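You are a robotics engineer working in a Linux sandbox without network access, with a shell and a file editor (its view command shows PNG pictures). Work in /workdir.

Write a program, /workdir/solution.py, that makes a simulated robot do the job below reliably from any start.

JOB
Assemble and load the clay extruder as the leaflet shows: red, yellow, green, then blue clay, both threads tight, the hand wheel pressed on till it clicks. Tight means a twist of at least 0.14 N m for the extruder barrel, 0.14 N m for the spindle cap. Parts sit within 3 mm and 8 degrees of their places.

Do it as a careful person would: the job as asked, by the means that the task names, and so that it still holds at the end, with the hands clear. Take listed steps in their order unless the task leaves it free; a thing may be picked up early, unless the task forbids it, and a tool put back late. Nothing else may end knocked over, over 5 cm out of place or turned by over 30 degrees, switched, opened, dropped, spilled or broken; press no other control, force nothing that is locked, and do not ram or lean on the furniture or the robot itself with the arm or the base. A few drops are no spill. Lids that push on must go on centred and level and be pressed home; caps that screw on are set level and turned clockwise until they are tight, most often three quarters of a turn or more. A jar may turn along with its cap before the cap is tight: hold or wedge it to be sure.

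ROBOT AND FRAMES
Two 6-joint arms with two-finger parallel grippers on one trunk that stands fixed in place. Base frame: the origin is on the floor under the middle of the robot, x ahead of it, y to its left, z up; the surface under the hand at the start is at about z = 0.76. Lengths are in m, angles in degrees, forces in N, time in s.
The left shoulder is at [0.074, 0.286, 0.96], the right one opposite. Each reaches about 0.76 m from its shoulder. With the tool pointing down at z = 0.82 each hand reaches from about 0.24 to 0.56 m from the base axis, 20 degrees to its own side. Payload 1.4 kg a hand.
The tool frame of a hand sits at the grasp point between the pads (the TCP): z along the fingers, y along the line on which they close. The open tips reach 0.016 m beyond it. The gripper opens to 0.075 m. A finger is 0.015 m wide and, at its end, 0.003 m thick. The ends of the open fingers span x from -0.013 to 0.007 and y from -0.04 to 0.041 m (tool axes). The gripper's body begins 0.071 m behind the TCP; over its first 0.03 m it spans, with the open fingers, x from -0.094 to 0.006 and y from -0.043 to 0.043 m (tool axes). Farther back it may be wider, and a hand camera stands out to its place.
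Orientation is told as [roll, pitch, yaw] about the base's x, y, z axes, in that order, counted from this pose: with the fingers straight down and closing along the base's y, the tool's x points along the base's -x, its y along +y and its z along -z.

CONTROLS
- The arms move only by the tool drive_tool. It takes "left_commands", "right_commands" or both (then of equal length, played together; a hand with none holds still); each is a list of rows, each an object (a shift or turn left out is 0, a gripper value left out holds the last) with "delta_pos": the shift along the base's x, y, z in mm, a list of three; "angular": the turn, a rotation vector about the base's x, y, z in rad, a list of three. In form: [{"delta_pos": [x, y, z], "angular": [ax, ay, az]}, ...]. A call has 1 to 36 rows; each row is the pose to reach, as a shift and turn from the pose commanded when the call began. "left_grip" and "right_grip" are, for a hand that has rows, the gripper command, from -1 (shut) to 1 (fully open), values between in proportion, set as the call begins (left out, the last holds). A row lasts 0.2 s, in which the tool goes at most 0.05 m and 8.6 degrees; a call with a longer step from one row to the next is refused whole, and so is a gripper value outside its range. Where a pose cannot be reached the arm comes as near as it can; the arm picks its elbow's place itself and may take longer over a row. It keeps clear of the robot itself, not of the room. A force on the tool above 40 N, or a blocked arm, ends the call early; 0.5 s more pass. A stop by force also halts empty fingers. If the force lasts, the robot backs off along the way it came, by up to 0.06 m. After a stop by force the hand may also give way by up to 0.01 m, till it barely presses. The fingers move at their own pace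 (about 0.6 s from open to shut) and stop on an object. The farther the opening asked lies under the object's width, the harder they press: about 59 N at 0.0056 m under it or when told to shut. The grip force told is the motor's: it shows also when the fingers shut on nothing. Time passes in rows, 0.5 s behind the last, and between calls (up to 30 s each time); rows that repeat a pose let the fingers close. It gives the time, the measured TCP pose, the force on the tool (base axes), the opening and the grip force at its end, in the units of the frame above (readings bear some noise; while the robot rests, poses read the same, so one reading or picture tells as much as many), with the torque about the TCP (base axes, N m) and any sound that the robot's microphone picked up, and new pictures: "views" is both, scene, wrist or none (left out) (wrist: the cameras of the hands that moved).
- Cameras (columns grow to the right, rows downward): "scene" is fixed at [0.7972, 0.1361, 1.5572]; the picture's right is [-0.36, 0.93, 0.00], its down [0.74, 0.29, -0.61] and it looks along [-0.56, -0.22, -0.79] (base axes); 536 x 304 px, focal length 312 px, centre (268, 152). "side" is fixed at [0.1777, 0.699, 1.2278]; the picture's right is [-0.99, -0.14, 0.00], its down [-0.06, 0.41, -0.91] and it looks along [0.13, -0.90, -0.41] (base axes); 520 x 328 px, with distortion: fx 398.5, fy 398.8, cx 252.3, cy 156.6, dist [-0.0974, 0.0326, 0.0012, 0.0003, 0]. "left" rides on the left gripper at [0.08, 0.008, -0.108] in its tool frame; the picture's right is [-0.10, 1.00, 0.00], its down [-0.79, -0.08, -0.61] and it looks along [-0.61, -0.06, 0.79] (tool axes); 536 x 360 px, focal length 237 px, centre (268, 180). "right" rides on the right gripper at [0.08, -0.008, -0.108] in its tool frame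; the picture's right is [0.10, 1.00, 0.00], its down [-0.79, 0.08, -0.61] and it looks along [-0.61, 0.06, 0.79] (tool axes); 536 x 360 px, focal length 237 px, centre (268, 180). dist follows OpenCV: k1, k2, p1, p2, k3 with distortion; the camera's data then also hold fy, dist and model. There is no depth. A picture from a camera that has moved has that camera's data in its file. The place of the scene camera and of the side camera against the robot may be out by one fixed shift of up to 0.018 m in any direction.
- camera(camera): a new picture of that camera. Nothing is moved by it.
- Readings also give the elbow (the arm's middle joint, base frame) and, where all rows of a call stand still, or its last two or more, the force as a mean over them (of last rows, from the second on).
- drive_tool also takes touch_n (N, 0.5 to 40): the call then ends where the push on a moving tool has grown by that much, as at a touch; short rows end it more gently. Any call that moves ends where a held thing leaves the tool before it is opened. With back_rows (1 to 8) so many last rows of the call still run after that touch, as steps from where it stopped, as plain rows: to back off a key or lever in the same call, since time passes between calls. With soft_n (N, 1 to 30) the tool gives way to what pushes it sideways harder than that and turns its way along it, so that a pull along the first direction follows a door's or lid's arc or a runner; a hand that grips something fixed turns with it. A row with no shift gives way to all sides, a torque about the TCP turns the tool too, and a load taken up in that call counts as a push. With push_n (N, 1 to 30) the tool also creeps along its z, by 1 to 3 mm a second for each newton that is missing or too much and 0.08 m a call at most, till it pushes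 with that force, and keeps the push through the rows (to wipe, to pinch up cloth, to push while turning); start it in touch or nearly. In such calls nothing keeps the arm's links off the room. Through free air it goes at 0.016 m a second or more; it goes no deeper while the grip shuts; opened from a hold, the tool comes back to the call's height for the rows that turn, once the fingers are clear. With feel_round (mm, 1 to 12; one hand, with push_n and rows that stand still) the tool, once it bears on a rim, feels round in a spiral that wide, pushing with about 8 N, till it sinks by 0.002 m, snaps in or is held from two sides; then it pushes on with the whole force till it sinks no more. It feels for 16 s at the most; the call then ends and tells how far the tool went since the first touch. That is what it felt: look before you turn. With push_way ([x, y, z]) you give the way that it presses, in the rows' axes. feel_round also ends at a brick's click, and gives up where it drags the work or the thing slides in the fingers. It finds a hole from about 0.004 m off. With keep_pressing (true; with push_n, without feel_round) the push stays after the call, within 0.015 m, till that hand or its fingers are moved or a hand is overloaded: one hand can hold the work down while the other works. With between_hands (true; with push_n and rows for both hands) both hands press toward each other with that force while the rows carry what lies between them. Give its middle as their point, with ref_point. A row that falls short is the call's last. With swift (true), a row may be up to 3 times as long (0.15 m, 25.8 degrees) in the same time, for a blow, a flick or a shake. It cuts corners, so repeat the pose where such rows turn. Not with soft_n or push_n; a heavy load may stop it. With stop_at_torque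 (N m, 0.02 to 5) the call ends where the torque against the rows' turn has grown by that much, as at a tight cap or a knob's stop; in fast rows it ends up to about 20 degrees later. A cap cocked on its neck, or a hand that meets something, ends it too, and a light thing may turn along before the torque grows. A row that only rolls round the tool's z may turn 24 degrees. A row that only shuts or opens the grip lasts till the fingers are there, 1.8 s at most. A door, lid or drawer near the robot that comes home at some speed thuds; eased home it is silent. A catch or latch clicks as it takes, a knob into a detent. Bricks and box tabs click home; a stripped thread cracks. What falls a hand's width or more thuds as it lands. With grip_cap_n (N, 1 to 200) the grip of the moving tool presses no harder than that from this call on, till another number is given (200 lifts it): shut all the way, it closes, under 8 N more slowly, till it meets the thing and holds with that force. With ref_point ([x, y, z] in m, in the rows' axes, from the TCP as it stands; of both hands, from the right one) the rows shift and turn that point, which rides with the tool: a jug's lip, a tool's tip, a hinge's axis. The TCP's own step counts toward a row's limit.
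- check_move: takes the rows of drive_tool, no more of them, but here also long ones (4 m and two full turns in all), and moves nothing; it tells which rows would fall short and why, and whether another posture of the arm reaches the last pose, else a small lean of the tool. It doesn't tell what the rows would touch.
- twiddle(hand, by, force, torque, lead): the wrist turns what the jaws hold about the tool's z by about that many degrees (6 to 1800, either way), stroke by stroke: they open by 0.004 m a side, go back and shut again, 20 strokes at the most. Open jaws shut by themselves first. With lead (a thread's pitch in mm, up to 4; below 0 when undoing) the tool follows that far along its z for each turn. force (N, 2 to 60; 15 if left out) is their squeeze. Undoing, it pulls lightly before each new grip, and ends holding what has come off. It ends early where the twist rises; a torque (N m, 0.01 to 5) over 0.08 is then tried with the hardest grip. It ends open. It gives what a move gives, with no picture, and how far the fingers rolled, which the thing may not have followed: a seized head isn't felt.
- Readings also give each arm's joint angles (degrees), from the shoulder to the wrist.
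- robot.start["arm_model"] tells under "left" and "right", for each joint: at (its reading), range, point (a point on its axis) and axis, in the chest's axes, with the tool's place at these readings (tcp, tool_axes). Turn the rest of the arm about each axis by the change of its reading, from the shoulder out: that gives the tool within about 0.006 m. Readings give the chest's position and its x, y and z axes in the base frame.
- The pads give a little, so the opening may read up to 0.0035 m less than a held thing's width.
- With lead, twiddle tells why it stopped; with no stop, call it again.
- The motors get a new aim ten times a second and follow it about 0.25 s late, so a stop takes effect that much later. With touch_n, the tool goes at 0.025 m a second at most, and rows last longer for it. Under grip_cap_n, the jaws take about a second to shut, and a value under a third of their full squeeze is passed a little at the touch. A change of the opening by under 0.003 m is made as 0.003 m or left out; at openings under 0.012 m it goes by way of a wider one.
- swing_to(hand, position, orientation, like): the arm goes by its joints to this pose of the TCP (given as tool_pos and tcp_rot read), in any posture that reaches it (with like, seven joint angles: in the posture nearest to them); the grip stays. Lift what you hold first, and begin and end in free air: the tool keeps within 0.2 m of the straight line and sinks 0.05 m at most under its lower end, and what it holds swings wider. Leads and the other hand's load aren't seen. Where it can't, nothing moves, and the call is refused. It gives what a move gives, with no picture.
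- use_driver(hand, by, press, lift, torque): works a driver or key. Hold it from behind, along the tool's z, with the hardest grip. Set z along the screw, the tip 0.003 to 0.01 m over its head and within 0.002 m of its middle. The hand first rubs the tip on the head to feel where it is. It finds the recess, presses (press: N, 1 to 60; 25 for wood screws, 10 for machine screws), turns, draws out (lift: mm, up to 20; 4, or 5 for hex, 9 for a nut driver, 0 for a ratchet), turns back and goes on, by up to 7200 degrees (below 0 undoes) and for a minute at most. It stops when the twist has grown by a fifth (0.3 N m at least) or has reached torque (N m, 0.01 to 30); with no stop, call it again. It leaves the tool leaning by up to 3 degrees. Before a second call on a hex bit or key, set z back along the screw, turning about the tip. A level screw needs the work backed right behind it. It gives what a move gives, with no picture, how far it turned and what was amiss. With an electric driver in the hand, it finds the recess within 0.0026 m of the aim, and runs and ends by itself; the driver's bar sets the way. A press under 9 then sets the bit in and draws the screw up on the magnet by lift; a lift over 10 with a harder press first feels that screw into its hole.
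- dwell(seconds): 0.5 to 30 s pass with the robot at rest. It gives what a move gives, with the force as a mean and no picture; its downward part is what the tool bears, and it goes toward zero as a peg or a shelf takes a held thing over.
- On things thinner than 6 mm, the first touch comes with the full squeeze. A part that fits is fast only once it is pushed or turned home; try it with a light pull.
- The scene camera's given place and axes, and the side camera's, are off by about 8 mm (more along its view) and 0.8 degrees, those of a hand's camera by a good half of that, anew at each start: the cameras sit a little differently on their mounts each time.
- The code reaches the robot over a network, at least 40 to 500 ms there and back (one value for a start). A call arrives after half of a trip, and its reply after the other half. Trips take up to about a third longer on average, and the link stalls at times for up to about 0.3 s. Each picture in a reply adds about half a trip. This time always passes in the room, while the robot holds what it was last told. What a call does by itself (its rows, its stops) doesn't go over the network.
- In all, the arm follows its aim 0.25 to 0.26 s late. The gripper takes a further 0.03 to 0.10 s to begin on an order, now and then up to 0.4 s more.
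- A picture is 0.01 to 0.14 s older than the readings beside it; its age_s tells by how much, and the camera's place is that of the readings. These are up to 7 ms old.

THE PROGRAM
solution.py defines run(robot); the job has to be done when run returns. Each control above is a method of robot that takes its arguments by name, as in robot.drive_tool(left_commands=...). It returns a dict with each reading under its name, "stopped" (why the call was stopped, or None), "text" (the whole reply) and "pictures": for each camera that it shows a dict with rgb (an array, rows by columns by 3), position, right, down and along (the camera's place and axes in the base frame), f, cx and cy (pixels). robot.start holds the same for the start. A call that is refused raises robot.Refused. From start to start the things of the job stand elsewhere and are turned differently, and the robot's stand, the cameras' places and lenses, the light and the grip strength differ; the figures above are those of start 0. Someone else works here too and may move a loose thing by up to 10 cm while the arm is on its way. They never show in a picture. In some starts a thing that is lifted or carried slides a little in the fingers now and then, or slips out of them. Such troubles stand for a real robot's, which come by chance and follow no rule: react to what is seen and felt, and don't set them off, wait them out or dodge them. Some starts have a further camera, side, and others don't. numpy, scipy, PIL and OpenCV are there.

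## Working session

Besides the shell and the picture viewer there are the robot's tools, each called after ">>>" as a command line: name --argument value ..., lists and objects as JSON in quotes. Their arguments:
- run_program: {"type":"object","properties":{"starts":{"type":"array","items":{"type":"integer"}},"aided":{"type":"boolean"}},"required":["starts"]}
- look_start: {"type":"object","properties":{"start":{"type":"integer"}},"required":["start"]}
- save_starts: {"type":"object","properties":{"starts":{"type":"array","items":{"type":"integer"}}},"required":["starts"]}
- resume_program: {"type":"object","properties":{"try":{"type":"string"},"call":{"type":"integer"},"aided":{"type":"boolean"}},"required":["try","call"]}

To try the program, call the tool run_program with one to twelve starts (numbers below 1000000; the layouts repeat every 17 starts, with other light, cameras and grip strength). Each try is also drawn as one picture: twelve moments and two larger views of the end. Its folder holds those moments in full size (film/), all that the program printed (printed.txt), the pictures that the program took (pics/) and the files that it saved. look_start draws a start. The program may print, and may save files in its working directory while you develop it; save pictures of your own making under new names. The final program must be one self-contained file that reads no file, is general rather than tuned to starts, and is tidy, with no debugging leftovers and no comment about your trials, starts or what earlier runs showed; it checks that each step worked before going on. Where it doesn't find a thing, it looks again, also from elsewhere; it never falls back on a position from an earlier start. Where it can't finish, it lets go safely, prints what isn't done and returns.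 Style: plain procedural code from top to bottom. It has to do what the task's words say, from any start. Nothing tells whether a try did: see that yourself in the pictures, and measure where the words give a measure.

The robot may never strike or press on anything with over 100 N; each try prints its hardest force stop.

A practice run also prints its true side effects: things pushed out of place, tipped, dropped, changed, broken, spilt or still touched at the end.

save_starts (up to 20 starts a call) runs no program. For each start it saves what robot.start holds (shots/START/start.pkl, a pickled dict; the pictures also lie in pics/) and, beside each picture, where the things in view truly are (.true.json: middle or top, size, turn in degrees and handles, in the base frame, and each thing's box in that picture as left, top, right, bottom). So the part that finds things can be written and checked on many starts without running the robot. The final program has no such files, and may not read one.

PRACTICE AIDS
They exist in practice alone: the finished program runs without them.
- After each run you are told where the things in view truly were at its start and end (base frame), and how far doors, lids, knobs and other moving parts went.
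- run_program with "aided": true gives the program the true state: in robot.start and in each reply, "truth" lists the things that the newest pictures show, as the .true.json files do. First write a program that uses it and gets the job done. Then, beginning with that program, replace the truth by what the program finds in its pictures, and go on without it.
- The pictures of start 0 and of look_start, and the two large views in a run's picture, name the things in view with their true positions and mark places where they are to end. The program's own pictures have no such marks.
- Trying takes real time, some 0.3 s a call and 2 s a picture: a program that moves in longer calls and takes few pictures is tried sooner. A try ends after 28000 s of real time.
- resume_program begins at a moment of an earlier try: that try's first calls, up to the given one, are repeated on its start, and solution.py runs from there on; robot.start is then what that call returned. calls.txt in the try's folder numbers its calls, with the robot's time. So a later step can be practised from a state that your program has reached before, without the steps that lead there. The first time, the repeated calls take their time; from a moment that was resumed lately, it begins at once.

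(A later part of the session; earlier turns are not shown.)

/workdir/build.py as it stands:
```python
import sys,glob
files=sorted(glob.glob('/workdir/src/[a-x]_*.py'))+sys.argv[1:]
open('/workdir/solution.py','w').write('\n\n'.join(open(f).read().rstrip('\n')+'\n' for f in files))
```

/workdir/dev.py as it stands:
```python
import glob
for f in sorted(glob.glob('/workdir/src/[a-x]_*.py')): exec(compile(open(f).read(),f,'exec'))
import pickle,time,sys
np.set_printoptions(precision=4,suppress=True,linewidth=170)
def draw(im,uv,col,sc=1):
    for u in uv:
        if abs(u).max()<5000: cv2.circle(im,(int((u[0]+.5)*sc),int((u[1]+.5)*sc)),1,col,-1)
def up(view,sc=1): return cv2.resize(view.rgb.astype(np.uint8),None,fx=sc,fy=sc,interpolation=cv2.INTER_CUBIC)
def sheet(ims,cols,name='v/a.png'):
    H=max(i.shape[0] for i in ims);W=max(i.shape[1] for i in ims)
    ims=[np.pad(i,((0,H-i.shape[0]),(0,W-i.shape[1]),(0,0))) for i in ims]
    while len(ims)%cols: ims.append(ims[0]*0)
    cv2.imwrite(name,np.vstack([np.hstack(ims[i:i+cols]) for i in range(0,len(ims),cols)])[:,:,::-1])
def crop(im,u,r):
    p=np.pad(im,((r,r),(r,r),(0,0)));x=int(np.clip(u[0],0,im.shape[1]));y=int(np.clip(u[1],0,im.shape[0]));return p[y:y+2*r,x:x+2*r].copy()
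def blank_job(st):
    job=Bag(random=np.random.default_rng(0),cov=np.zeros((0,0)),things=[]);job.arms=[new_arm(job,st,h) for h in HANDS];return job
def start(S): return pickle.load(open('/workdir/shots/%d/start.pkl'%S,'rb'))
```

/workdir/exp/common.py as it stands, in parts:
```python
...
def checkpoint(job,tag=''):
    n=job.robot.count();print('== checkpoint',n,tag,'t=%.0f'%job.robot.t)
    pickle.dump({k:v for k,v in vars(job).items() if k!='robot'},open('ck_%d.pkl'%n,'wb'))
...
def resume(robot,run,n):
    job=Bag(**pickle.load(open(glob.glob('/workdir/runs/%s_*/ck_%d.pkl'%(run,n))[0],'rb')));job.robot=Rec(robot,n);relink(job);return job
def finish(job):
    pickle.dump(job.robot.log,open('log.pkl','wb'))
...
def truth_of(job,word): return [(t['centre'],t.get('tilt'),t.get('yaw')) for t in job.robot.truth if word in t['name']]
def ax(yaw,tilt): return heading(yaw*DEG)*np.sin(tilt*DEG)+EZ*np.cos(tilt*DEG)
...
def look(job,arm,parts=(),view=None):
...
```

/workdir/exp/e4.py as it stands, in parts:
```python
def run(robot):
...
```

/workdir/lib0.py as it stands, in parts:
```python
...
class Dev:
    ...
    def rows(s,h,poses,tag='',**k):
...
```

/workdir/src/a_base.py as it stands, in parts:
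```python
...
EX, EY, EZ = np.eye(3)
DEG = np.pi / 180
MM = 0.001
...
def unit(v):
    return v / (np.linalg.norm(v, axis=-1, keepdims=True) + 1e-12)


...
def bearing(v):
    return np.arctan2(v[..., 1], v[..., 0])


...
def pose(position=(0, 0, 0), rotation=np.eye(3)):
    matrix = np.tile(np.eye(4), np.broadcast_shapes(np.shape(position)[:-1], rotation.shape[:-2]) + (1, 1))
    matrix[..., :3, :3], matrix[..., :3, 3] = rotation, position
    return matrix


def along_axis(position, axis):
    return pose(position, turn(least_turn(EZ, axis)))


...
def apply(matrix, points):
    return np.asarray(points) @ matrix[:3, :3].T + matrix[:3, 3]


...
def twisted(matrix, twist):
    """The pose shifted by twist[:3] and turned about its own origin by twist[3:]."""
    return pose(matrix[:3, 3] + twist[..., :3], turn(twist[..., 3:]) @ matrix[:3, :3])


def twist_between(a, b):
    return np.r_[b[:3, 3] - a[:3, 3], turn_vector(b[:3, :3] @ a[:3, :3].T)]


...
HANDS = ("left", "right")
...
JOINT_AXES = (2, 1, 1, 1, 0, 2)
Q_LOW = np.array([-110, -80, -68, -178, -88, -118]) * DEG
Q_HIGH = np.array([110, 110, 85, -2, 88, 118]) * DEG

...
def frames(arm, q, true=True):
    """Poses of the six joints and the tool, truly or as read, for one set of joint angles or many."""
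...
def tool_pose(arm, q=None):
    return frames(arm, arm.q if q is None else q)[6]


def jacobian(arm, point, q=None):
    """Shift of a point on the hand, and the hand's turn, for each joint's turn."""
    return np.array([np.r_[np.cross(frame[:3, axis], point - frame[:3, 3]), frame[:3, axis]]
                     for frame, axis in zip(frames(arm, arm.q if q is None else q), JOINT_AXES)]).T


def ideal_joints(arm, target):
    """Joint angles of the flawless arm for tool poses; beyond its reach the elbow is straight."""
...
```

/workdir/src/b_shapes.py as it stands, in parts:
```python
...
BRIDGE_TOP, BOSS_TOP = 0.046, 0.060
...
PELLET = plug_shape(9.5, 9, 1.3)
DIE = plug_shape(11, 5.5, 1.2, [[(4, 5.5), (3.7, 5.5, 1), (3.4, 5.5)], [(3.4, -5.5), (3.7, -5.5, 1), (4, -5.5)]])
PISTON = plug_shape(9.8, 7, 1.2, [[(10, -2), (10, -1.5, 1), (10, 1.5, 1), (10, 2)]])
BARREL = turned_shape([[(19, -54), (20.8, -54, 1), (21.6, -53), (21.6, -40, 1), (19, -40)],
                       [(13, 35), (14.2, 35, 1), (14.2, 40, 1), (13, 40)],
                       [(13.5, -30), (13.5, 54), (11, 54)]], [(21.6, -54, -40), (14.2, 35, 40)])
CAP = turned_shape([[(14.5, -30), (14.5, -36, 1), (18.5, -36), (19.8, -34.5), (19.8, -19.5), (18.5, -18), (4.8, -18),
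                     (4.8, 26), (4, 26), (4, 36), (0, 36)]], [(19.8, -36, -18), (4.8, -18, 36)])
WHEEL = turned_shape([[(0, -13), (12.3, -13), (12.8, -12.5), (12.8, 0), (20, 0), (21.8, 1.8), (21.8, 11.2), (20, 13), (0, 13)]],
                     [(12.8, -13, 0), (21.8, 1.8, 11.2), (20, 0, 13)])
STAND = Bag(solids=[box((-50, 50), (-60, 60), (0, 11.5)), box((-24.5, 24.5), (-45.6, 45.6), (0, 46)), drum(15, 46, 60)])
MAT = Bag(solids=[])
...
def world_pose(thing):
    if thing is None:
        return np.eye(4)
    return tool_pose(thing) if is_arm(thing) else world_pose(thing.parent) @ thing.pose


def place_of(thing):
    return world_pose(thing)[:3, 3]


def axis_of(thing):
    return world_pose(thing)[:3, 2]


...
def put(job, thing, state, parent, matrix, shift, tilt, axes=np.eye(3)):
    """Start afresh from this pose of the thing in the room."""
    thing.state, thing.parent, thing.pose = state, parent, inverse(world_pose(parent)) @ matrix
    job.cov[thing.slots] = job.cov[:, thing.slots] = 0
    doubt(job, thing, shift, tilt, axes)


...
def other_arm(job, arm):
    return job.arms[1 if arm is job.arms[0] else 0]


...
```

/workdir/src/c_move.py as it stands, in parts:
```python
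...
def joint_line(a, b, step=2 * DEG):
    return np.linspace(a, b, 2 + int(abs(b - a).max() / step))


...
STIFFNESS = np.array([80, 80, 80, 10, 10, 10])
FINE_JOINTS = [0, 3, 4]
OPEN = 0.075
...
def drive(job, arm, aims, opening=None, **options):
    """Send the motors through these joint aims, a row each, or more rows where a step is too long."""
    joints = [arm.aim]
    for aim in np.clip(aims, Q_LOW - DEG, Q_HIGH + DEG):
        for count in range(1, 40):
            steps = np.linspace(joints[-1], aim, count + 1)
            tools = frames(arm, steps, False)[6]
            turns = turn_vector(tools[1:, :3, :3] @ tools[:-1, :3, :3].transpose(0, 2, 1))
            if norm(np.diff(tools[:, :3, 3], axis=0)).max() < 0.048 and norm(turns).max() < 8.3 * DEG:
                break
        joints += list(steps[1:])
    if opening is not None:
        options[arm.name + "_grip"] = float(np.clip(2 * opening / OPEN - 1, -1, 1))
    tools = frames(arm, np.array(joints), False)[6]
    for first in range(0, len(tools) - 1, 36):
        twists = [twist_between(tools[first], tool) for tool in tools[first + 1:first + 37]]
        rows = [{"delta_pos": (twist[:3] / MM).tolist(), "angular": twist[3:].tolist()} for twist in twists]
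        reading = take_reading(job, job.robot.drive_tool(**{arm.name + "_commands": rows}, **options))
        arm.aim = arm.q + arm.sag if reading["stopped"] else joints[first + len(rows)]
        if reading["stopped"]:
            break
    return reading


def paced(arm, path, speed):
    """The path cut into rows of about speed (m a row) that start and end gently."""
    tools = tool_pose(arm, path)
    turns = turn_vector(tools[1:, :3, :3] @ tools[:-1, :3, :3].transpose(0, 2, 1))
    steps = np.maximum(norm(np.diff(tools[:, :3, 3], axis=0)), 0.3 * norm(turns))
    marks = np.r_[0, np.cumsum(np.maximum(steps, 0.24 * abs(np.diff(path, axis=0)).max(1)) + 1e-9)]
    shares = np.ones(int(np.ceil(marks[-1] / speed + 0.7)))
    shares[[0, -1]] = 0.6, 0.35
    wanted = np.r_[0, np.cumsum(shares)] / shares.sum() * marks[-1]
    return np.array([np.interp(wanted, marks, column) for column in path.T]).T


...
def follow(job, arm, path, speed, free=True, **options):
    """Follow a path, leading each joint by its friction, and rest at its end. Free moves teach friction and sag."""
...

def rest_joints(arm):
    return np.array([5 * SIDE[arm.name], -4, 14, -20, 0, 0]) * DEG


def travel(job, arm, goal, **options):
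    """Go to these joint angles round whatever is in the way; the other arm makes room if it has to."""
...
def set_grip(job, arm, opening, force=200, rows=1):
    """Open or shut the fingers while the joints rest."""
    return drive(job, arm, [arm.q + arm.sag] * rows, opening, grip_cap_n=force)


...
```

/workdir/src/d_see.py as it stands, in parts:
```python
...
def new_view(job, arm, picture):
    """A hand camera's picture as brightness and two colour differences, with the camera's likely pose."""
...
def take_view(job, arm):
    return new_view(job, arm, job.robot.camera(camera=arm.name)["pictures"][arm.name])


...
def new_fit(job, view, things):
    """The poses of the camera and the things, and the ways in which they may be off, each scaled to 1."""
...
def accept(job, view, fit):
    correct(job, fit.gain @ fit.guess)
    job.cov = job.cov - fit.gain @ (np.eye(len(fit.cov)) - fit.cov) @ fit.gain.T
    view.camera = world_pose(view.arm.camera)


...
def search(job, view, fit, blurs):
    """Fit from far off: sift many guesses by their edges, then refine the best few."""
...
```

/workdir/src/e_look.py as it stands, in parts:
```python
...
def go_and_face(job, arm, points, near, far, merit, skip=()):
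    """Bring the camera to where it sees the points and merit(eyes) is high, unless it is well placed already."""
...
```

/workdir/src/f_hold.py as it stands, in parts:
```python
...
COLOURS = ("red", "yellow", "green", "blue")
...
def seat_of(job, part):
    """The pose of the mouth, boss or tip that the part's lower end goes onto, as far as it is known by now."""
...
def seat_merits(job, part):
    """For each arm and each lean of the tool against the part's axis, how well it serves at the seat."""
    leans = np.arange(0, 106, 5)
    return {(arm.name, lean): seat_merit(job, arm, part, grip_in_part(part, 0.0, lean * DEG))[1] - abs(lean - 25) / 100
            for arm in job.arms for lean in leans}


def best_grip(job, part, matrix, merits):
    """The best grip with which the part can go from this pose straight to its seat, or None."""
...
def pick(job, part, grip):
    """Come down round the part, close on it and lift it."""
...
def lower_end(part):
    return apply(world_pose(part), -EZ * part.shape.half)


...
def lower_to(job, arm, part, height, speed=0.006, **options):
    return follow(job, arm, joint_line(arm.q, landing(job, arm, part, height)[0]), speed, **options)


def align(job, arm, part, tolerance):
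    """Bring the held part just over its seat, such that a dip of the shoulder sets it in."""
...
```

```bash
cd /workdir && cat > looks.py <<'EOF'
import sys,cv2,glob,numpy as np
d=glob.glob('runs/%s_*'%sys.argv[1].split(':')[0]) if ':' not in sys.argv[1] else glob.glob('runs/%s_start%s'%tuple(sys.argv[1].split(':')))
sc=float(sys.argv[2]);cols=int(sys.argv[3]);ims=[]
for n in sys.argv[4:]:
    n,*c=n.split(',');im=cv2.imread('%s/look_%s.jpg'%(d[0],n))
    if c: x0,y0,x1,y1=map(int,c);im=im[y0:y1,x0:x1]
    im=cv2.resize(im,None,fx=sc,fy=sc,interpolation=cv2.INTER_AREA if sc<1 else cv2.INTER_CUBIC);cv2.putText(im,n,(4,16),0,.55,(0,255,255),1);ims.append(im)
H=max(i.shape[0] for i in ims);W=max(i.shape[1] for i in ims);ims=[np.pad(i,((0,H-i.shape[0]),(0,W-i.shape[1]),(0,0))) for i in ims]
while len(ims)%cols: ims.append(ims[0]*0)
cv2.imwrite('v/a.png',np.vstack([np.hstack(ims[i:i+cols]) for i in range(0,len(ims),cols)]))
EOF
python looks.py 010 0.6 2 6 15 49 50; python - <<'EOF'
import pickle,numpy as np
L=pickle.load(open('/workdir/runs/010_start10/log.pkl','rb'))
for e in L:
    if e['n'] in(3,5,7,9,12,14,16,18):
        h='left' if 'left_commands' in e['args'] else 'right';print(e['n'],h,len(e['args'][h+'_commands']),e['r'][h+'_joint angles'],e['r'][h+'_force'],e['r']['time_s'])
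EOF
```

```text
3 left 12 [45.5, 20.0, 0.0, 87.2, 53.2, 89.4, 1.0] [-1.3, 2.1, -1.9] 8.5
5 left 14 [6.4, 39.3, 0.0, 68.0, 72.0, 40.1, -89.4] [1.5, -0.4, -0.3] 12.5
7 left 23 [61.8, 50.5, 0.0, 47.4, 69.0, 129.5, 70.6] [-0.3, 1.1, -0.8] 19.1
9 left 15 [11.6, 16.4, 0.0, 108.9, 20.9, 68.6, -28.2] [1.8, 0.0, -0.5] 23.4
12 right 13 [40.1, 17.5, 0.0, 100.6, 31.2, 89.0, 0.5] [0.9, 0.3, 0.3] 30.4
14 right 12 [17.8, 65.4, 0.0, 25.3, 81.8, 49.8, -76.2] [8.6, 2.1, 1.2] 34.8
16 right 24 [49.9, 51.7, 0.0, 48.1, 79.0, 121.4, 89.5] [0.3, 0.4, -1.3] 41.4
18 right 20 [8.8, 31.9, 0.0, 83.5, 38.9, 51.7, -51.6] [5.7, 2.0, 1.1] 47.1
```

View /workdir/v/a.png

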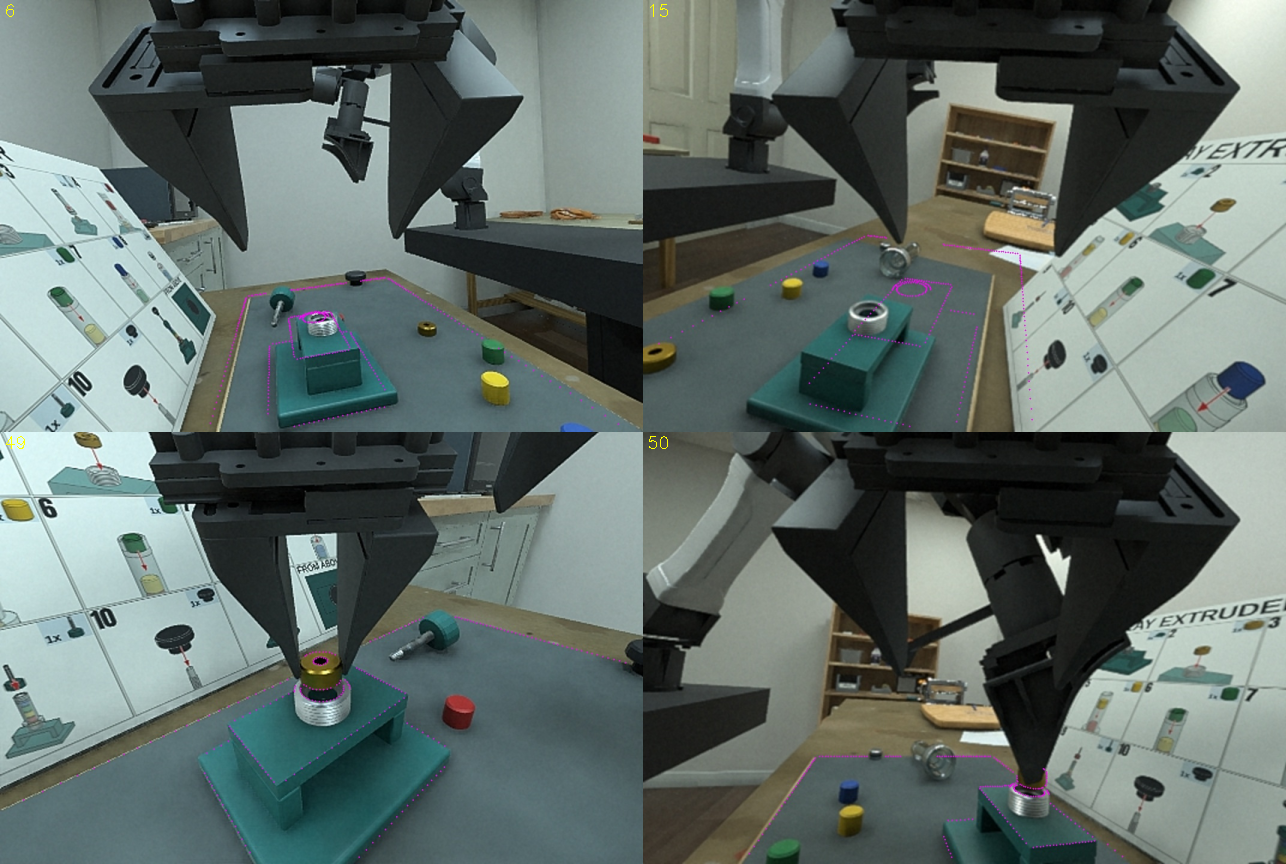

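```bash
cd /workdir && cat >> dev.py <<'EOF'
def relink(job):
    for t in job.things:
        t.shape=dict(die=DIE,barrel=BARREL,piston=PISTON,cap=CAP,wheel=WHEEL,stand=STAND,mat=MAT,**{c:PELLET for c in COLOURS}).get(t.name)
def rundir(run): return glob.glob('/workdir/runs/%s_start%s'%(tuple(run.split(':')) if ':' in run else (run,'*')))[0]
def view_of(job,arm,rgb,f):
    c=frames(arm,arm.q,False)[6]@arm.mount
    return new_view(job,arm,dict(rgb=rgb,f=f,cx=268,cy=180,position=c[:3,3],right=c[:3,0],down=c[:3,1],along=c[:3,2]))
def load_look(run,n):
    d,rgb,f,hand,names=pickle.load(open(rundir(run)+'/look_%d.pkl'%n,'rb'));job=Bag(**d);relink(job);arm=job.arms[HANDS.index(hand)]
    return job,arm,view_of(job,arm,rgb,f),[getattr(job,x) for x in names]
def load_ck(run,n):
    job=Bag(**pickle.load(open(rundir(run)+'/ck_%d.pkl'%n,'rb')));relink(job);return job
def load_log(run): return pickle.load(open(rundir(run)+'/log.pkl','rb'))
EOF
cat > t18.py <<'EOF'
from dev import *
L=load_log('010')
for n in (6,15):
    j0,a0,v0,_=load_look('010',n)
    job=load_ck('010',55);arm=job.arms[HANDS.index(a0.name)];arm.q=a0.q;arm.opening=.075;o=other_arm(job,arm);o.q=rest_joints(o)
    play=slice(arm.slots.stop-6,arm.slots.stop);v=view_of(job,arm,v0.rgb,v0.f);job.cov[play,play]+=np.eye(6)*(3*DEG)**2
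    fit=max((search(job,v,new_fit(job,v,[job.board,job.stand]),(12,9,7,7,4,4,2.5)) for _ in range(5)),key=lambda f:f.support);accept(job,v,fit)
    print(n,fit.support,(arm.q/DEG).round(),(arm.flaws[-6:]/DEG).round(1))
    e=L[n-2];T=frames(arm,arm.q,False)[6];rows=e['args'][arm.name+'_commands'];last=rows[-1]
    T0=twisted(T,-np.r_[np.array(last['delta_pos'])*MM,last['angular']])
    print(np.array([ideal_joints(arm,twisted(T0,np.r_[np.array(r['delta_pos'])*MM,r['angular']]))/DEG for r in rows]).round())
EOF
python t18.py
```

```text
6 0.8954766902307641 [ -6.  39. -22. -18. -50. -89.] [ 0.4  1.5 -2.3  1.  -0.3 -0.7]
[[-43.  23.  -5. -34.  -4.  -5.]
 [-39.  25.  -7. -32.  -9. -14.]
 [-35.  27.  -9. -30. -14. -23.]
 [-31.  28. -11. -29. -19. -33.]
 [-27.  30. -13. -27. -24. -42.]
 [-23.  32. -14. -25. -29. -51.]
 [-19.  34. -16. -23. -34. -60.]
 [-15.  36. -18. -21. -39. -69.]
 [-12.  38. -20. -19. -44. -78.]
 [ -8.  40. -22. -18. -49. -87.]
 [ -6.  41. -22. -17. -51. -90.]
 [ -6.  41. -22. -17. -51. -90.]
 [ -6.  41. -22. -17. -51. -90.]
 [ -6.  39. -22. -18. -50. -89.]]
15 0.9030035091334905 [ 18.  66. -65.  -8.  40.  76.] [ 0.1 -1.8 -3.3 -2.3 -0.3 -0.6]
[[ 37.  23.   6. -55.   6.   5.]
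 [ 35.  28.  -3. -49.  11.  15.]
 [ 32.  34. -13. -43.  16.  24.]
 [ 29.  40. -22. -36.  20.  34.]
 [ 27.  46. -32. -30.  25.  44.]
 [ 24.  52. -42. -23.  30.  54.]
 [ 21.  59. -52. -16.  35.  64.]
 [ 18.  65. -63.  -9.  40.  74.]
 [ 17.  68. -67.  -6.  41.  77.]
 [ 17.  68. -67.  -6.  41.  77.]
 [ 17.  68. -67.  -6.  41.  77.]
 [ 18.  66. -65.  -8.  40.  76.]]
```

```bash
cd /workdir && cat > exp/e5.py <<'EOF'
def run(robot):
    job=resume(robot,'010',55);L,R=job.arms;out=[]
    travel(job,L,rest_joints(L))
    a=np.array([38,20,11,-59,3,0])*DEG
    for name,b,speeds in(('far',[18,66,-65,-8,40,76],(.04,.04,.02)),('mid',[24,52,-42,-23,30,54],(.04,)),('roll',[6,39,-22,-18,50,89],(.04,))):
        for sp in speeds:
            travel(job,R,a);follow(job,R,joint_line(R.q,np.array(b)*DEG),sp)
            for i in range(2):
                v=take_view(job,R);out.append((name,sp,i,R.q,v.rgb.astype(np.uint8),v.f));time.sleep(1.5)
    pickle.dump(out,open('out.pkl','wb'));finish(job)
EOF
python build.py exp/common.py exp/e5.py
cat > t19.py <<'EOF'
from dev import *
for name,sp,i,q,rgb,f in pickle.load(open(rundir(sys.argv[1])+'/out.pkl','rb')):
    job=load_ck('010',55);arm=job.arms[1];arm.q=q;arm.opening=.075;o=other_arm(job,arm);o.q=rest_joints(o)
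    play=slice(arm.slots.stop-6,arm.slots.stop);v=view_of(job,arm,rgb,f);job.cov[play,play]+=np.eye(6)*(2.5*DEG)**2;c0=v.camera
    fit=max((search(job,v,new_fit(job,v,[job.board,job.stand]),(12,9,7,7,4,4,2.5)) for _ in range(3)),key=lambda f:f.support);accept(job,v,fit)
    print(name,sp,i,round(fit.support,2),(arm.q/DEG).round(1),(arm.flaws[-6:]/DEG).round(1),(twist_between(c0,v.camera)/[MM,MM,MM,DEG,DEG,DEG]).round(1))
EOF
```

```text
(no output)
```

>>> resume_program --try "010_start10" --call 55 --aided true

```text
start 10: the program crashed; ended at 130 s after 10 calls; force stops 0; side effects: none; picture: runs/011_start10/film.png
truly, at the start (base frame, m): brass die middle [0.332, -0.037, 0.774], turned 174.0 degrees; clay pellet middle [0.436, -0.088, 0.778], turned 75.0 degrees; clay pellet middle [0.342, 0.085, 0.778], turned 78.0 degrees; clay pellet middle [0.303, 0.038, 0.778], turned 2.0 degrees; clay pellet middle [0.335, 0.146, 0.778], turned -7.0 degrees; piston middle [0.362, 0.293, 0.776], turned 60.0 degrees; extruder barrel middle [0.416, 0.244, 0.788], turned 92.0 degrees; spindle cap middle [0.512, -0.156, 0.783], turned 75.0 degrees; hand wheel middle [0.351, -0.278, 0.782], turned -65.0 degrees; extruder board middle [0.42, 0.01, 0.764], turned -90.0 degrees; extruder stand middle [0.47, 0.01, 0.799], turned -90.0 degrees; extruder leaflet middle [0.7, -0.003, 0.893], turned -86.0 degrees
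truly, at the end (base frame, m): brass die middle [0.47, 0.01, 0.829], turned -169.0 degrees; clay pellet middle [0.436, -0.088, 0.778], turned 75.0 degrees; clay pellet middle [0.342, 0.085, 0.778], turned 78.0 degrees; clay pellet middle [0.303, 0.038, 0.778], turned 2.0 degrees; clay pellet middle [0.335, 0.146, 0.778], turned -7.0 degrees; piston middle [0.362, 0.293, 0.776], turned 60.0 degrees; extruder barrel middle [0.437, 0.246, 0.788], turned 10.0 degrees; spindle cap middle [0.513, -0.157, 0.783], turned 60.0 degrees; hand wheel middle [0.351, -0.278, 0.782], turned -65.0 degrees; extruder board middle [0.42, 0.01, 0.764], turned -90.0 degrees; extruder stand middle [0.47, 0.01, 0.799], turned -90.0 degrees; extruder leaflet middle [0.7, -0.003, 0.893], turned -86.0 degrees; bead board middle [0.415, 0.038, 0.455], turned -90.0 degrees
  STOP drive_tool stopped in row 13 (right hand): the arm was blocked; the commanded pose is now the measured one
  TEXT ['stops so far: 1', 'stopped in row 13 (right hand): the arm was blocked; the commanded pose is now the measured one']
Traceback (most recent call last):
  File "solution.py", line 1246, in run
    travel(job,R,a);follow(job,R,joint_line(R.q,np.array(b)*DEG),sp)
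    ~~~~~~^^^^^^^^^
  File "solution.py", line 638, in travel
    go_by(job, arm, stops, **options)
    ~~~~~^^^^^^^^^^^^^^^^^^^^^^^^^^^^
  File "solution.py", line 647, in go_by
    raise Trouble("the %s arm did not get where it was sent (%s)" % (arm.name, reading["stopped"]))
<run_path>.Trouble: the right arm did not get where it was sent (stopped in row 13 (right hand): the arm was blocked; the commanded pose is now the measured one)
```

```bash
cd /workdir; python t19.py 011; tail -3 runs/011*/calls.txt
```

```text
63 122.3 s camera
64 124.2 s camera
65 129.7 s drive_toolTraceback (most recent call last):
  File "/workdir/t19.py", line 2, in <module>
    for name,sp,i,q,rgb,f in pickle.load(open(rundir(sys.argv[1])+'/out.pkl','rb')):
                                         ~~~~^^^^^^^^^^^^^^^^^^^^^^^^^^^^^^^^^^^^^
FileNotFoundError: [Errno 2] No such file or directory: '/workdir/runs/011_start10/out.pkl'
```

```bash
cd /workdir && tail -11 runs/011*/calls.txt; ls runs/011*/pics runs/011*/film
```

```text
55 102.0 s camera
56 105.9 s drive_tool
57 108.7 s drive_tool
58 112.0 s drive_tool
59 112.3 s camera
60 114.2 s camera
61 119.0 s drive_tool
62 122.1 s drive_tool
63 122.3 s camera
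64 124.2 s camera
65 129.7 s drive_tool
runs/011_start10/film:
00_0s.png
01_13s.png
02_27s.png
03_35s.png
04_47s.png
05_61s.png
06_72s.png
07_86s.png
08_97s.png
09_106s.png
10_119s.png
11_130s.png

runs/011_start10/pics:
071_left.json
071_left.png
077_right.json
077_right.png
078_right.json
078_right.png
082_right.json
082_right.png
083_right.json
083_right.png
```

View /workdir/runs/011_start10/film.png

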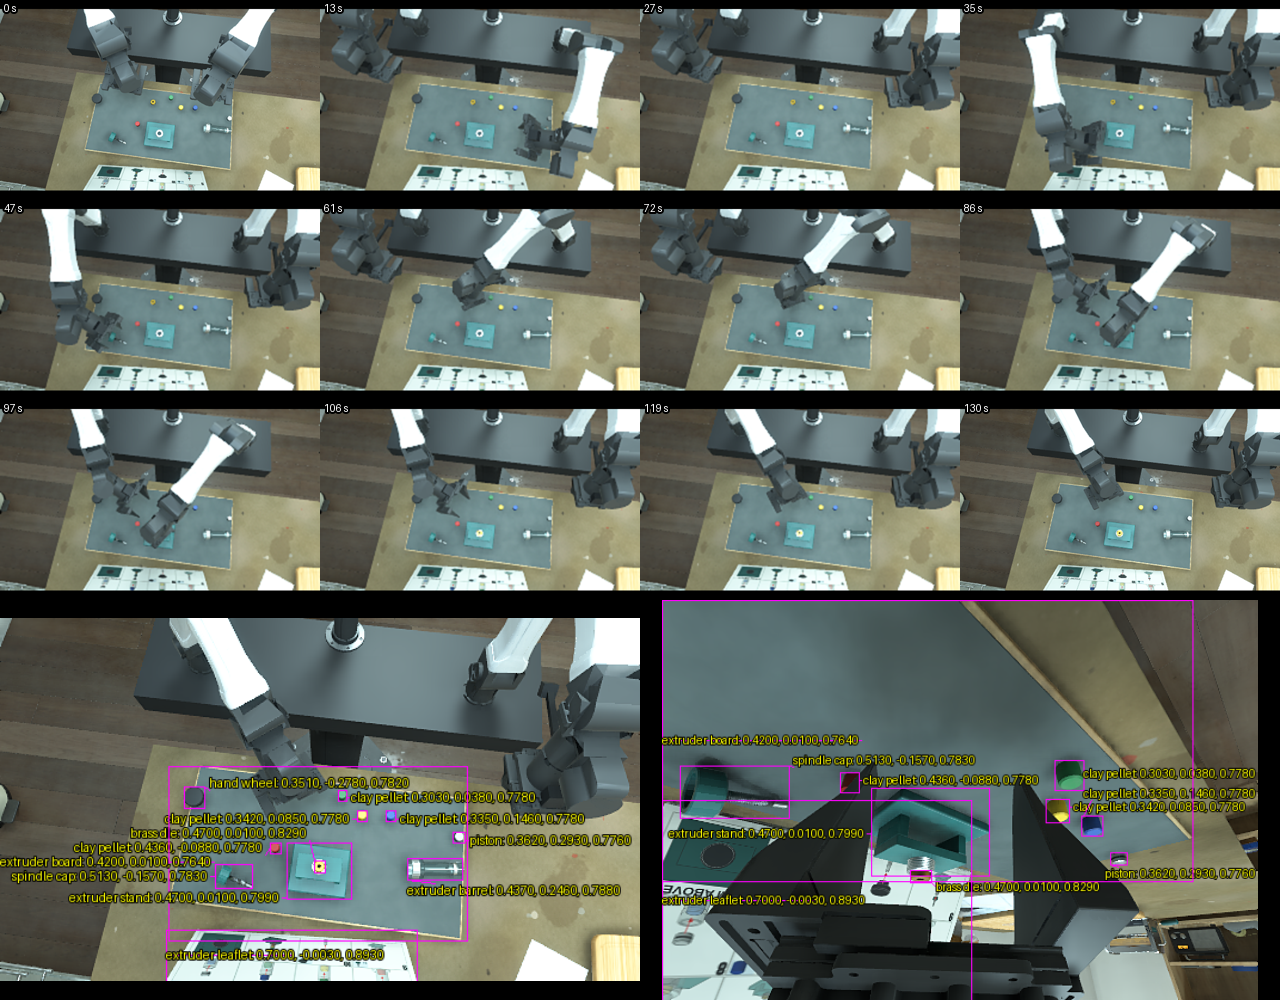

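```bash
cd /workdir && cat > exp/e5.py <<'EOF'
def run(robot):
    job=resume(robot,'010',55);L,R=job.arms;out=[]
    travel(job,L,rest_joints(L))
    a=np.array([38,20,11,-59,3,0])*DEG
    def shot(name,sp,n):
        for i in range(n):
            print(name,sp,i,job.robot.t,(R.q/DEG).round(1),job.reading['right_joint angles'],job.reading['right_force'],job.reading['right_ft_torque'])
            v=take_view(job,R);out.append((name,sp,i,R.q,v.rgb.astype(np.uint8),v.f));set_grip(job,R,.075,rows=3)
    travel(job,R,a)
    for name,b,speeds in(('far',[18,66,-65,-8,40,76],(.04,.04,.02)),('mid',[24,52,-42,-23,30,54],(.04,)),('roll',[6,39,-22,-18,50,89],(.04,))):
        for sp in speeds:
            follow(job,R,joint_line(R.q,np.array(b)*DEG),sp);shot(name,sp,2)
            follow(job,R,joint_line(R.q,a),sp);shot('back',sp,1)
    pickle.dump(out,open('out.pkl','wb'));finish(job)
EOF
python build.py exp/common.py exp/e5.py
```

```text
(no output)
```

>>> resume_program --try "010_start10" --call 55

```text
start 10: the program ran to its end; ended at 170 s after 42 calls; force stops 0; side effects: none; picture: runs/012_start10/film.png
truly, at the start (base frame, m): brass die middle [0.332, -0.037, 0.774], turned 174.0 degrees; clay pellet middle [0.436, -0.088, 0.778], turned 75.0 degrees; clay pellet middle [0.342, 0.085, 0.778], turned 78.0 degrees; clay pellet middle [0.303, 0.038, 0.778], turned 2.0 degrees; clay pellet middle [0.335, 0.146, 0.778], turned -7.0 degrees; piston middle [0.362, 0.293, 0.776], turned 60.0 degrees; extruder barrel middle [0.416, 0.244, 0.788], turned 92.0 degrees; spindle cap middle [0.512, -0.156, 0.783], turned 75.0 degrees; hand wheel middle [0.351, -0.278, 0.782], turned -65.0 degrees; extruder board middle [0.42, 0.01,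 0.764], turned -90.0 degrees; extruder stand middle [0.47, 0.01, 0.799], turned -90.0 degrees; extruder leaflet middle [0.7, -0.003, 0.893], turned -86.0 degrees
truly, at the end (base frame, m): brass die middle [0.47, 0.01, 0.829], turned -169.0 degrees; clay pellet middle [0.436, -0.088, 0.778], turned 75.0 degrees; clay pellet middle [0.342, 0.085, 0.778], turned 78.0 degrees; clay pellet middle [0.303, 0.038, 0.778], turned 2.0 degrees; clay pellet middle [0.335, 0.146, 0.778], turned -7.0 degrees; piston middle [0.362, 0.293, 0.776], turned 60.0 degrees; extruder barrel middle [0.437, 0.246, 0.788], turned 10.0 degrees; spindle cap middle [0.513, -0.157, 0.783], turned 60.0 degrees; hand wheel middle [0.351, -0.278, 0.782], turned -65.0 degrees; extruder board middle [0.42, 0.01, 0.764], turned -90.0 degrees; extruder stand middle [0.47, 0.01, 0.799], turned -90.0 degrees; extruder leaflet middle [0.7, -0.003, 0.893], turned -86.0 degrees
far 0.04 0 112.0 [ 17.9  67.  -64.9  -7.3  39.7  75.6] [17.9, 66.9, 0.0, 25.4, 82.5, 50.3, -75.5] [9.1, 2.7, 0.2] [-0.07, 0.11, -0.04]
far 0.04 1 113.7 [ 17.8  67.2 -64.2  -8.1  39.7  75.4] [17.8, 67.4, 0.0, 25.4, 82.2, 50.3, -75.5] [7.8, 2.0, 1.5] [-0.02, 0.1, -0.04]
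back 0.04 0 118.5 [ 38.2  19.4  12.9 -60.8   2.9   0.2] [38.1, 19.5, 0.0, 102.8, 29.3, 87.0, -0.2] [-1.9, -2.2, -2.2] [-0.02, -0.02, 0.03]
far 0.04 0 123.8 [ 17.9  67.5 -66.5  -5.7  39.9  75.9] [17.9, 67.3, 0.0, 23.9, 84.1, 50.1, -76.0] [7.6, 0.9, 0.2] [-0.01, 0.05, -0.02]
far 0.04 1 125.5 [ 17.8  66.5 -65.   -8.1  39.9  76. ] [17.8, 66.5, 0.0, 25.1, 81.8, 50.1, -76.0] [7.3, 2.1, 0.3] [-0.02, -0.01, 0.0]
back 0.04 0 130.3 [ 37.7  19.4  12.6 -60.3   3.5   0.5] [37.7, 19.4, 0.0, 102.6, 29.7, 86.6, -0.4] [-1.3, -0.6, -3.2] [0.07, -0.05, 0.0]
far 0.02 0 137.1 [ 18.   64.3 -63.   -9.4  40.1  76.2] [18.0, 64.5, 0.0, 26.6, 80.8, 49.9, -76.3] [6.7, 1.1, 0.7] [0.03, 0.07, -0.02]
far 0.02 1 138.8 [ 17.9  64.4 -64.   -9.1  40.1  76.3] [17.9, 64.5, 0.0, 25.8, 81.0, 49.9, -76.3] [7.7, 2.4, 1.5] [-0.01, 0.04, -0.01]
back 0.02 0 145.5 [ 38.2  21.   10.3 -57.6   2.8  -0.4] [38.2, 20.9, 0.0, 100.4, 32.4, 87.2, 0.4] [-1.3, -1.3, -1.4] [-0.07, 0.05, -0.02]
mid 0.04 0 149.9 [ 24.1  50.9 -43.2 -23.7  29.8  53.7] [24.1, 50.9, 0.0, 47.0, 66.3, 60.2, -53.7] [4.3, 1.1, 2.2] [-0.01, 0.06, -0.01]
mid 0.04 1 151.6 [ 24.   51.1 -43.5 -23.5  29.8  53.7] [24.0, 51.0, 0.0, 46.7, 66.4, 60.1, -53.6] [1.3, 0.6, 0.6] [-0.03, 0.01, 0.0]
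back 0.04 0 156.2 [ 38.   20.2  10.1 -58.3   3.1   0.4] [38.0, 20.2, 0.0, 100.2, 31.6, 86.9, -0.3] [0.4, -0.5, 0.0] [-0.02, 0.02, 0.02]
roll 0.04 0 161.3 [  6.   38.7 -21.5 -17.9  49.8  89. ] [6.0, 38.8, 0.0, 68.5, 72.1, 40.2, -89.0] [-1.3, 0.3, -0.9] [-0.03, 0.01, 0.02]
roll 0.04 1 163.0 [  6.1  38.7 -21.4 -18.   49.8  88.9] [6.1, 38.7, 0.0, 68.6, 72.0, 40.2, -88.9] [1.0, -0.1, -0.2] [0.01, 0.04, -0.02]
back 0.04 0 168.2 [ 38.1  20.1  10.9 -58.8   3.   -0.3] [38.1, 20.1, 0.0, 100.9, 31.2, 86.9, 0.3] [1.6, 0.9, 0.0] [0.0, 0.03, -0.03]
```

```bash
cd /workdir; python t19.py 012
```

```text
far 0.04 0 0.84 [ 17.8  67.1 -64.2  -7.6  39.7  75.7] [-0.1 -2.  -3.6 -2.4 -0.2 -0.7] [17.3  5.4 35.4  2.2 -7.3 -0.6]
far 0.04 1 0.85 [ 17.7  67.7 -64.8  -7.4  39.7  75.6] [ 0.1 -1.   2.3 -1.2 -0.2 -0.2] [-7.  -2.3 -2.9 -0.2  0.1 -0.3]
back 0.04 0 0.78 [ 38.1  19.5  13.3 -60.7   3.    0.3] [-0.2 -0.5  7.5 -0.2 -0.   0.6] [-24.9 -23.8 -22.5  -4.4   5.1   0.1]
far 0.04 0 0.81 [ 17.8  67.6 -66.6  -6.4  39.8  76.1] [-0.1 -2.6 -3.8 -3.  -0.2 -0.6] [18.8  5.2 42.1  2.7 -8.6 -0.6]
far 0.04 1 0.86 [ 17.7  66.9 -65.4  -7.7  39.8  76.2] [ 0.1 -1.   2.2 -1.2 -0.3 -0.3] [-7.1 -2.2 -3.1 -0.2  0.1 -0.4]
back 0.04 0 0.76 [ 37.6  19.4  12.7 -60.3   3.5   0.5] [-0.2 -0.5  7.5 -0.3 -0.   0.5] [-24.9 -23.1 -22.8  -4.3   5.1   0. ]
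far 0.02 0 0.86 [ 17.9  64.3 -64.2  -9.1  40.1  76.4] [-0.  -0.9 -0.3 -1.4 -0.2 -0.4] [ 3.1  0.7  9.1  0.6 -2.2 -0.5]
far 0.02 1 0.84 [ 17.8  64.7 -64.5  -8.7  40.1  76.4] [ 0.1 -0.8  1.9 -1.1 -0.3 -0.3] [-6.  -1.6 -3.  -0.2  0.1 -0.4]
back 0.02 0 0.8 [ 38.2  20.8  10.4 -57.6   2.8  -0.3] [ 0.1  0.   0.3 -0.3 -0.3  0.1] [-0.2 -0.1 -1.2 -0.2 -0.2  0. ]
mid 0.04 0 0.82 [ 24.   51.  -43.1 -23.6  29.8  53.8] [-0.2  0.7 -1.4  0.7 -0.3 -0.1] [ 2.5 -1.   1.7 -0.2 -0.1 -0.4]
mid 0.04 1 0.82 [ 24.   51.1 -43.4 -23.5  29.9  53.7] [-0.1  0.5 -1.1  0.5 -0.4 -0.1] [ 1.8 -0.9  1.5 -0.3 -0.1 -0.3]
back 0.04 0 0.77 [ 37.9  20.2  10.3 -58.5   3.1   0.4] [-0.   0.1  0.1 -0.1 -0.2  0. ] [ 0.5 -0.4 -0.5 -0.1 -0.1 -0.2]
roll 0.04 0 0.84 [  6.   38.9 -21.7 -17.7  49.7  89.1] [-0.1 -0.5  0.5 -0.6 -0.  -0.4] [-0.7 -1.2  1.6  0.  -0.3 -0.5]
roll 0.04 1 0.83 [  6.   38.9 -21.7 -17.8  49.7  89.1] [-0.1 -0.3  0.2 -0.5 -0.  -0.4] [-0.3 -1.   1.6  0.1 -0.2 -0.4]
back 0.04 0 0.79 [ 38.1  20.   11.  -58.8   3.1  -0.2] [ 0.2  0.1  0.  -0.1 -0.2 -0. ] [-0.2  0.6 -0.6 -0.1 -0.1 -0.1]
```

```bash
cd /workdir && python - <<'EOF'
p='src/a_base.py';s=open(p).read()
s=s.replace("Q_LOW = np.array([-110, -80, -68, -178, -88, -118]) * DEG\nQ_HIGH = np.array([110, 110, 85, -2, 88, 118]) * DEG",
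"Q_LOW = np.array([-110, -80, -54, -176, -86, -116]) * DEG\nQ_HIGH = np.array([110, 110, 83, -3, 86, 116]) * DEG\nQ_SPARE = np.array([3, 3, 10, 3, 3, 3]) * DEG")
open(p,'w').write(s)
p='src/c_move.py';s=open(p).read()
s=s.replace("np.clip(aims, Q_LOW - DEG, Q_HIGH + DEG)","np.clip(aims, Q_LOW - Q_SPARE, Q_HIGH + Q_SPARE)")
s=s.replace("0.24 * abs(np.diff(path, axis=0)).max(1))","(abs(np.diff(path, axis=0)) * JOINT_PACE).max(1))")
s=s.replace("FINE_JOINTS = [0, 3, 4]","JOINT_PACE = np.array([0.3, 0.3, 0.35, 0.24, 0.24, 0.24])\nFINE_JOINTS = [0, 3, 4]")
s=s.replace('''def rest_joints(arm):''','''def bearing_down(arm, q, point, force):
    """How far the aims must lie past these joint angles to press down at this point of the hand."""
    torques = -force * jacobian(arm, apply(tool_pose(arm, q), point), q)[2]
    return torques / STIFFNESS


def rest_joints(arm):''')
open(p,'w').write(s)
EOF
cat > exp/e6.py <<'EOF'
def show(job,arm,tag):
    r=job.reading;print(tag,'q',(arm.q/DEG).round(1),'F',r.get(arm.name+'_mean force',r[arm.name+'_force']),'T',r[arm.name+'_ft_torque'],'w',arm.opening,'tcp',place_of(arm),'hd',round(bearing(tool_pose(arm)[:3,2]-tool_pose(arm)[:3,0])/DEG,1))
def run(robot):
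    job=resume(robot,'010',55);L,R=job.arms
    try:
        put(job,job.die,'fitted',job.stand,world_pose(job.stand)@pose(EZ*BOSS_TOP),np.ones(3)*.2*MM,np.zeros(3))
        part=job.barrel
        put(job,part,'loose',None,along_axis([.437,.246,.788],ax(88,95)),np.array([5,5,.5])*MM,np.array([1,1,10])*DEG)
        put(job,job.cap,'loose',None,along_axis([.513,-.157,.783],ax(75,107)),np.array([5,5,.5])*MM,np.array([1,1,10])*DEG)
        go_and_face(job,L,np.array([place_of(part)]),.15,.22,lambda e:unit(e-place_of(part))[:,2],[part]);look(job,L,[part])
        print(place_of(part),bearing(axis_of(part))/DEG,np.arccos(axis_of(part)[2])/DEG)
        g=best_grip(job,part,world_pose(part),seat_merits(job,part));print(g.arm.name,g.lean/DEG,g.q/DEG,g.merit);arm=g.arm;o=other_arm(job,arm)
        pick(job,part,g);print('width',g.arm.opening);checkpoint(job,'picked')
        align(job,g.arm,part,.7*MM);print(truth_of(job,'barrel'),truth_of(job,'stand'),place_of(part));checkpoint(job,'aligned');show(job,arm,'aligned')
        for d in (3,8,14):
            lower_to(job,g.arm,part,seat_of(job,part)[2,3]-d*MM,free=False);show(job,arm,'low');print(lower_end(part))
            look(job,o,[part]);print(truth_of(job,'barrel'),truth_of(job,'stand'));checkpoint(job,'low')
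    except Exception: traceback.print_exc(file=__import__('sys').stdout)
    finish(job)
EOF
python build.py exp/common.py exp/e6.py
```

```text
(no output)
```

>>> resume_program --try "010_start10" --call 55 --aided true

```text
start 10: the program ran to its end; ended at 161 s after 42 calls; force stops 0; side effects: ext barrel is still touched; picture: runs/013_start10/film.png
truly, at the start (base frame, m): brass die middle [0.332, -0.037, 0.774], turned 174.0 degrees; clay pellet middle [0.436, -0.088, 0.778], turned 75.0 degrees; clay pellet middle [0.342, 0.085, 0.778], turned 78.0 degrees; clay pellet middle [0.303, 0.038, 0.778], turned 2.0 degrees; clay pellet middle [0.335, 0.146, 0.778], turned -7.0 degrees; piston middle [0.362, 0.293, 0.776], turned 60.0 degrees; extruder barrel middle [0.416, 0.244, 0.788], turned 92.0 degrees; spindle cap middle [0.512, -0.156, 0.783], turned 75.0 degrees; hand wheel middle [0.351, -0.278, 0.782], turned -65.0 degrees; extruder board middle [0.42, 0.01, 0.764], turned -90.0 degrees; extruder stand middle [0.47, 0.01, 0.799], turned -90.0 degrees; extruder leaflet middle [0.7, -0.003, 0.893], turned -86.0 degrees
truly, at the end (base frame, m): brass die middle [0.47, 0.01, 0.829], turned -169.0 degrees; clay pellet middle [0.436, -0.088, 0.778], turned 75.0 degrees; clay pellet middle [0.342, 0.085, 0.778], turned 78.0 degrees; clay pellet middle [0.303, 0.038, 0.778], turned 2.0 degrees; clay pellet middle [0.335, 0.146, 0.778], turned -7.0 degrees; piston middle [0.362, 0.293, 0.776], turned 60.0 degrees; extruder barrel middle [0.47, 0.01, 0.875], turned -152.0 degrees; spindle cap middle [0.513, -0.157, 0.783], turned 60.0 degrees; hand wheel middle [0.351, -0.278, 0.782], turned -65.0 degrees; extruder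 stand middle [0.47, 0.01, 0.799], turned -90.0 degrees; extruder board middle [0.42, 0.01, 0.764], turned -90.0 degrees; extruder leaflet middle [0.7, -0.003, 0.893], turned -86.0 degrees; kneaded clay lump middle [0.879, -0.02, 0.773]; burnt clay offcut middle [0.76, -0.29, 0.766], turned -90.0 degrees; burnt clay offcut middle [0.74, -0.326, 0.764], turned -38.0 degrees
truly, parts that move: cat's head turns from -20 (shut) to 20 (open) degrees: -0 at the start, -0 to -0 on the way, -0 at the end
.77, 'barrel': 0.6} [ 0.   0.6 -0.6 -0.2  0.2  0.2] [array([ 0.3,  1. , -0.8])] 0.1s
  look 80 right {'mat': 0.9, 'stand': 0.93, 'barrel': 0.55} [ 0.2  0.3 -0.1  0.   0.1  0. ] [array([ 0.1, -0.1,  0. ])] 0.8s
align barrel 8.26 [-1.62 -0.75 -0.  ] 0.3
  look 83 left {'mat': 0.91, 'stand': 0.74, 'barrel': 0.59} [-0.5 -0.6 -0.1 -0.   0.1 -0.1] [array([-0.6, -0.8, -0.2])] 0.1s
  look 84 right {'mat': 0.9, 'stand': 0.9, 'barrel': 0.55} [ 0.2  0.1 -0.1  0.   0.   0. ] [array([-0.,  0.,  0.])] 0.1s
align barrel 7.96 [-0.19  0.78  0.  ] 0.42
  look 87 left {'mat': 0.9, 'stand': 0.76, 'barrel': 0.59} [ 0.2  0.3 -0.1 -0.   0.   0.1] [array([ 0.4,  0.6, -0.1])] 0.1s
  look 88 right {'mat': 0.9, 'stand': 0.93, 'barrel': 0.55} [ 0.1  0.1 -0.   0.   0.   0. ] [array([ 0., -0.,  0.])] 0.7s
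align barrel 8.32 [-1.15  0.21  0.  ] 0.34
  look 90 left {'mat': 0.9, 'stand': 0.78, 'barrel': 0.59} [-0.1 -0.1 -0.1 -0.   0.   0.1] [array([-0.1, -0. , -0.1])] 0.1s
  look 91 right {'mat': 0.9, 'stand': 0.93, 'barrel': 0.52} [0.1 0.  0.  0.  0.  0. ] [array([-0.,  0.,  0.])] 0.8s
align barrel 7.25 [-0.12 -0.09  0.  ] 0.3
[([0.471, 0.01, 0.89], 3, -152.0)] [([0.47, 0.01, 0.799], 0, -90.0)] [0.471  0.0097 0.8902]
== checkpoint 91 aligned t=152
aligned q [ -35.4   19.5   36.4 -124.3    0.6    2.1] F [-1.0, 0.7, -0.9] T [0.0, -0.02, 0.02] w 0.027 tcp [0.4705 0.0104 0.9049] hd -34.9
low q [ -35.3   20.4   36.5 -124.5    0.5    2.1] F [-3.4, 1.2, 0.3] T [0.05, 0.04, 0.04] w 0.027 tcp [0.47   0.0116 0.8974] hd -34.9
[0.4703 0.0107 0.8288]
  look 93 right {'mat': 0.9, 'stand': 0.93, 'barrel': 0.57} [0.  0.1 0.  0.  0.  0. ] [array([ 0.2, -0.2,  0.7])] 0.1s
[([0.47, 0.011, 0.883], 2, -152.0)] [([0.47, 0.01, 0.799], 0, -90.0)]
== checkpoint 93 low t=156
low q [ -35.3   20.5   36.4 -124.5    0.5    2.1] F [-3.9, 2.3, 3.4] T [0.15, 0.2, 0.04] w 0.027 tcp [0.4702 0.0108 0.8977] hd -34.9
[0.4706 0.0098 0.8291]
  look 95 right {'mat': 0.9, 'stand': 0.93, 'barrel': 0.64} [ 0.  0.  0. -0.  0.  0.] [array([-0.1, -0.1,  0.3])] 0.1s
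[([0.47, 0.011, 0.882], 2, -152.0)] [([0.47, 0.01, 0.799], 0, -90.0)]
== checkpoint 95 low t=158
low q [ -35.4   21.7   36.4 -125.4    0.5    1.6] F [-0.3, 0.3, 1.8] T [0.15, -0.02, -0.02] w 0.027 tcp [0.4705 0.01   0.8908] hd -35.5
[0.4709 0.0097 0.8221]
  look 97 right {'mat': 0.89, 'stand': 0.89, 'barrel': 0.66} [ 0.1 -0.   0.1  0.   0.  -0. ] [array([-0.6,  0. , -0.3])] 0.1s
[([0.47, 0.01, 0.875], 0, -152.0)] [([0.47, 0.01, 0.799], 0, -90.0)]
== checkpoint 97 low t=161
```

```bash
cd /workdir; head -12 runs/013*/printed.txt | cut -c1-220
```

```text
  look 57 left {'mat': 0.91, 'stand': 0.75, 'barrel': 0.57} [ 3.3 -1.  -3.4 -0.4 -0.   0. ] [array([1.4, 1.9, 0.2])] 0.7s
[0.4384 0.2479 0.7882] 98.14170989505145 96.5184995618652
left 65.0 [ 11.9553  41.298   16.5186 -53.2728 -30.518   85.5251] 2.212634920780899
  look 59 left {'mat': 0.89, 'stand': 0.0, 'barrel': 0.57} [ 0.4 -7.5  2.  -0.4  0.2 -0.6] [array([-0.4, -0.2,  0.2])] 0.7s
  look 61 left {'mat': 0.89, 'stand': 0.0, 'barrel': 0.48} [-0.7 -2.2 -0.5 -0.  -0.1 -0.1] [array([-0.2, -0.1,  0. ])] 0.7s
width 0.027
== checkpoint 64 picked t=121
  look 66 left {'mat': 0.88, 'stand': 0.0, 'barrel': 0.63} [ 1.   1.5 -0.3  0.2 -0.   0.5] [array([-0.7,  3.7, -0.4])] 0.1s
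  look 67 right {'mat': 0.89, 'stand': 0.91, 'barrel': 0.62} [0.1 0.4 0.1 0.  0.  0. ] [array([ 1.6, -2. ,  0.1])] 0.1s
align barrel 31.97 [-0.67 -7.05  0.  ] 2.47
  look 72 left {'mat': 0.86, 'stand': 0.0, 'barrel': 0.57} [ 0.3  0.7 -0.4  0.1  0.1  0.2] [array([ 0.5,  1.1, -0.6])] 0.1s
  look 73 right {'mat': 0.89, 'stand': 0.92, 'barrel': 0.59} [ 0.   0.1 -0.   0.   0.  -0. ] [array([ 0.1, -0.2,  0.1])] 0.1s
```

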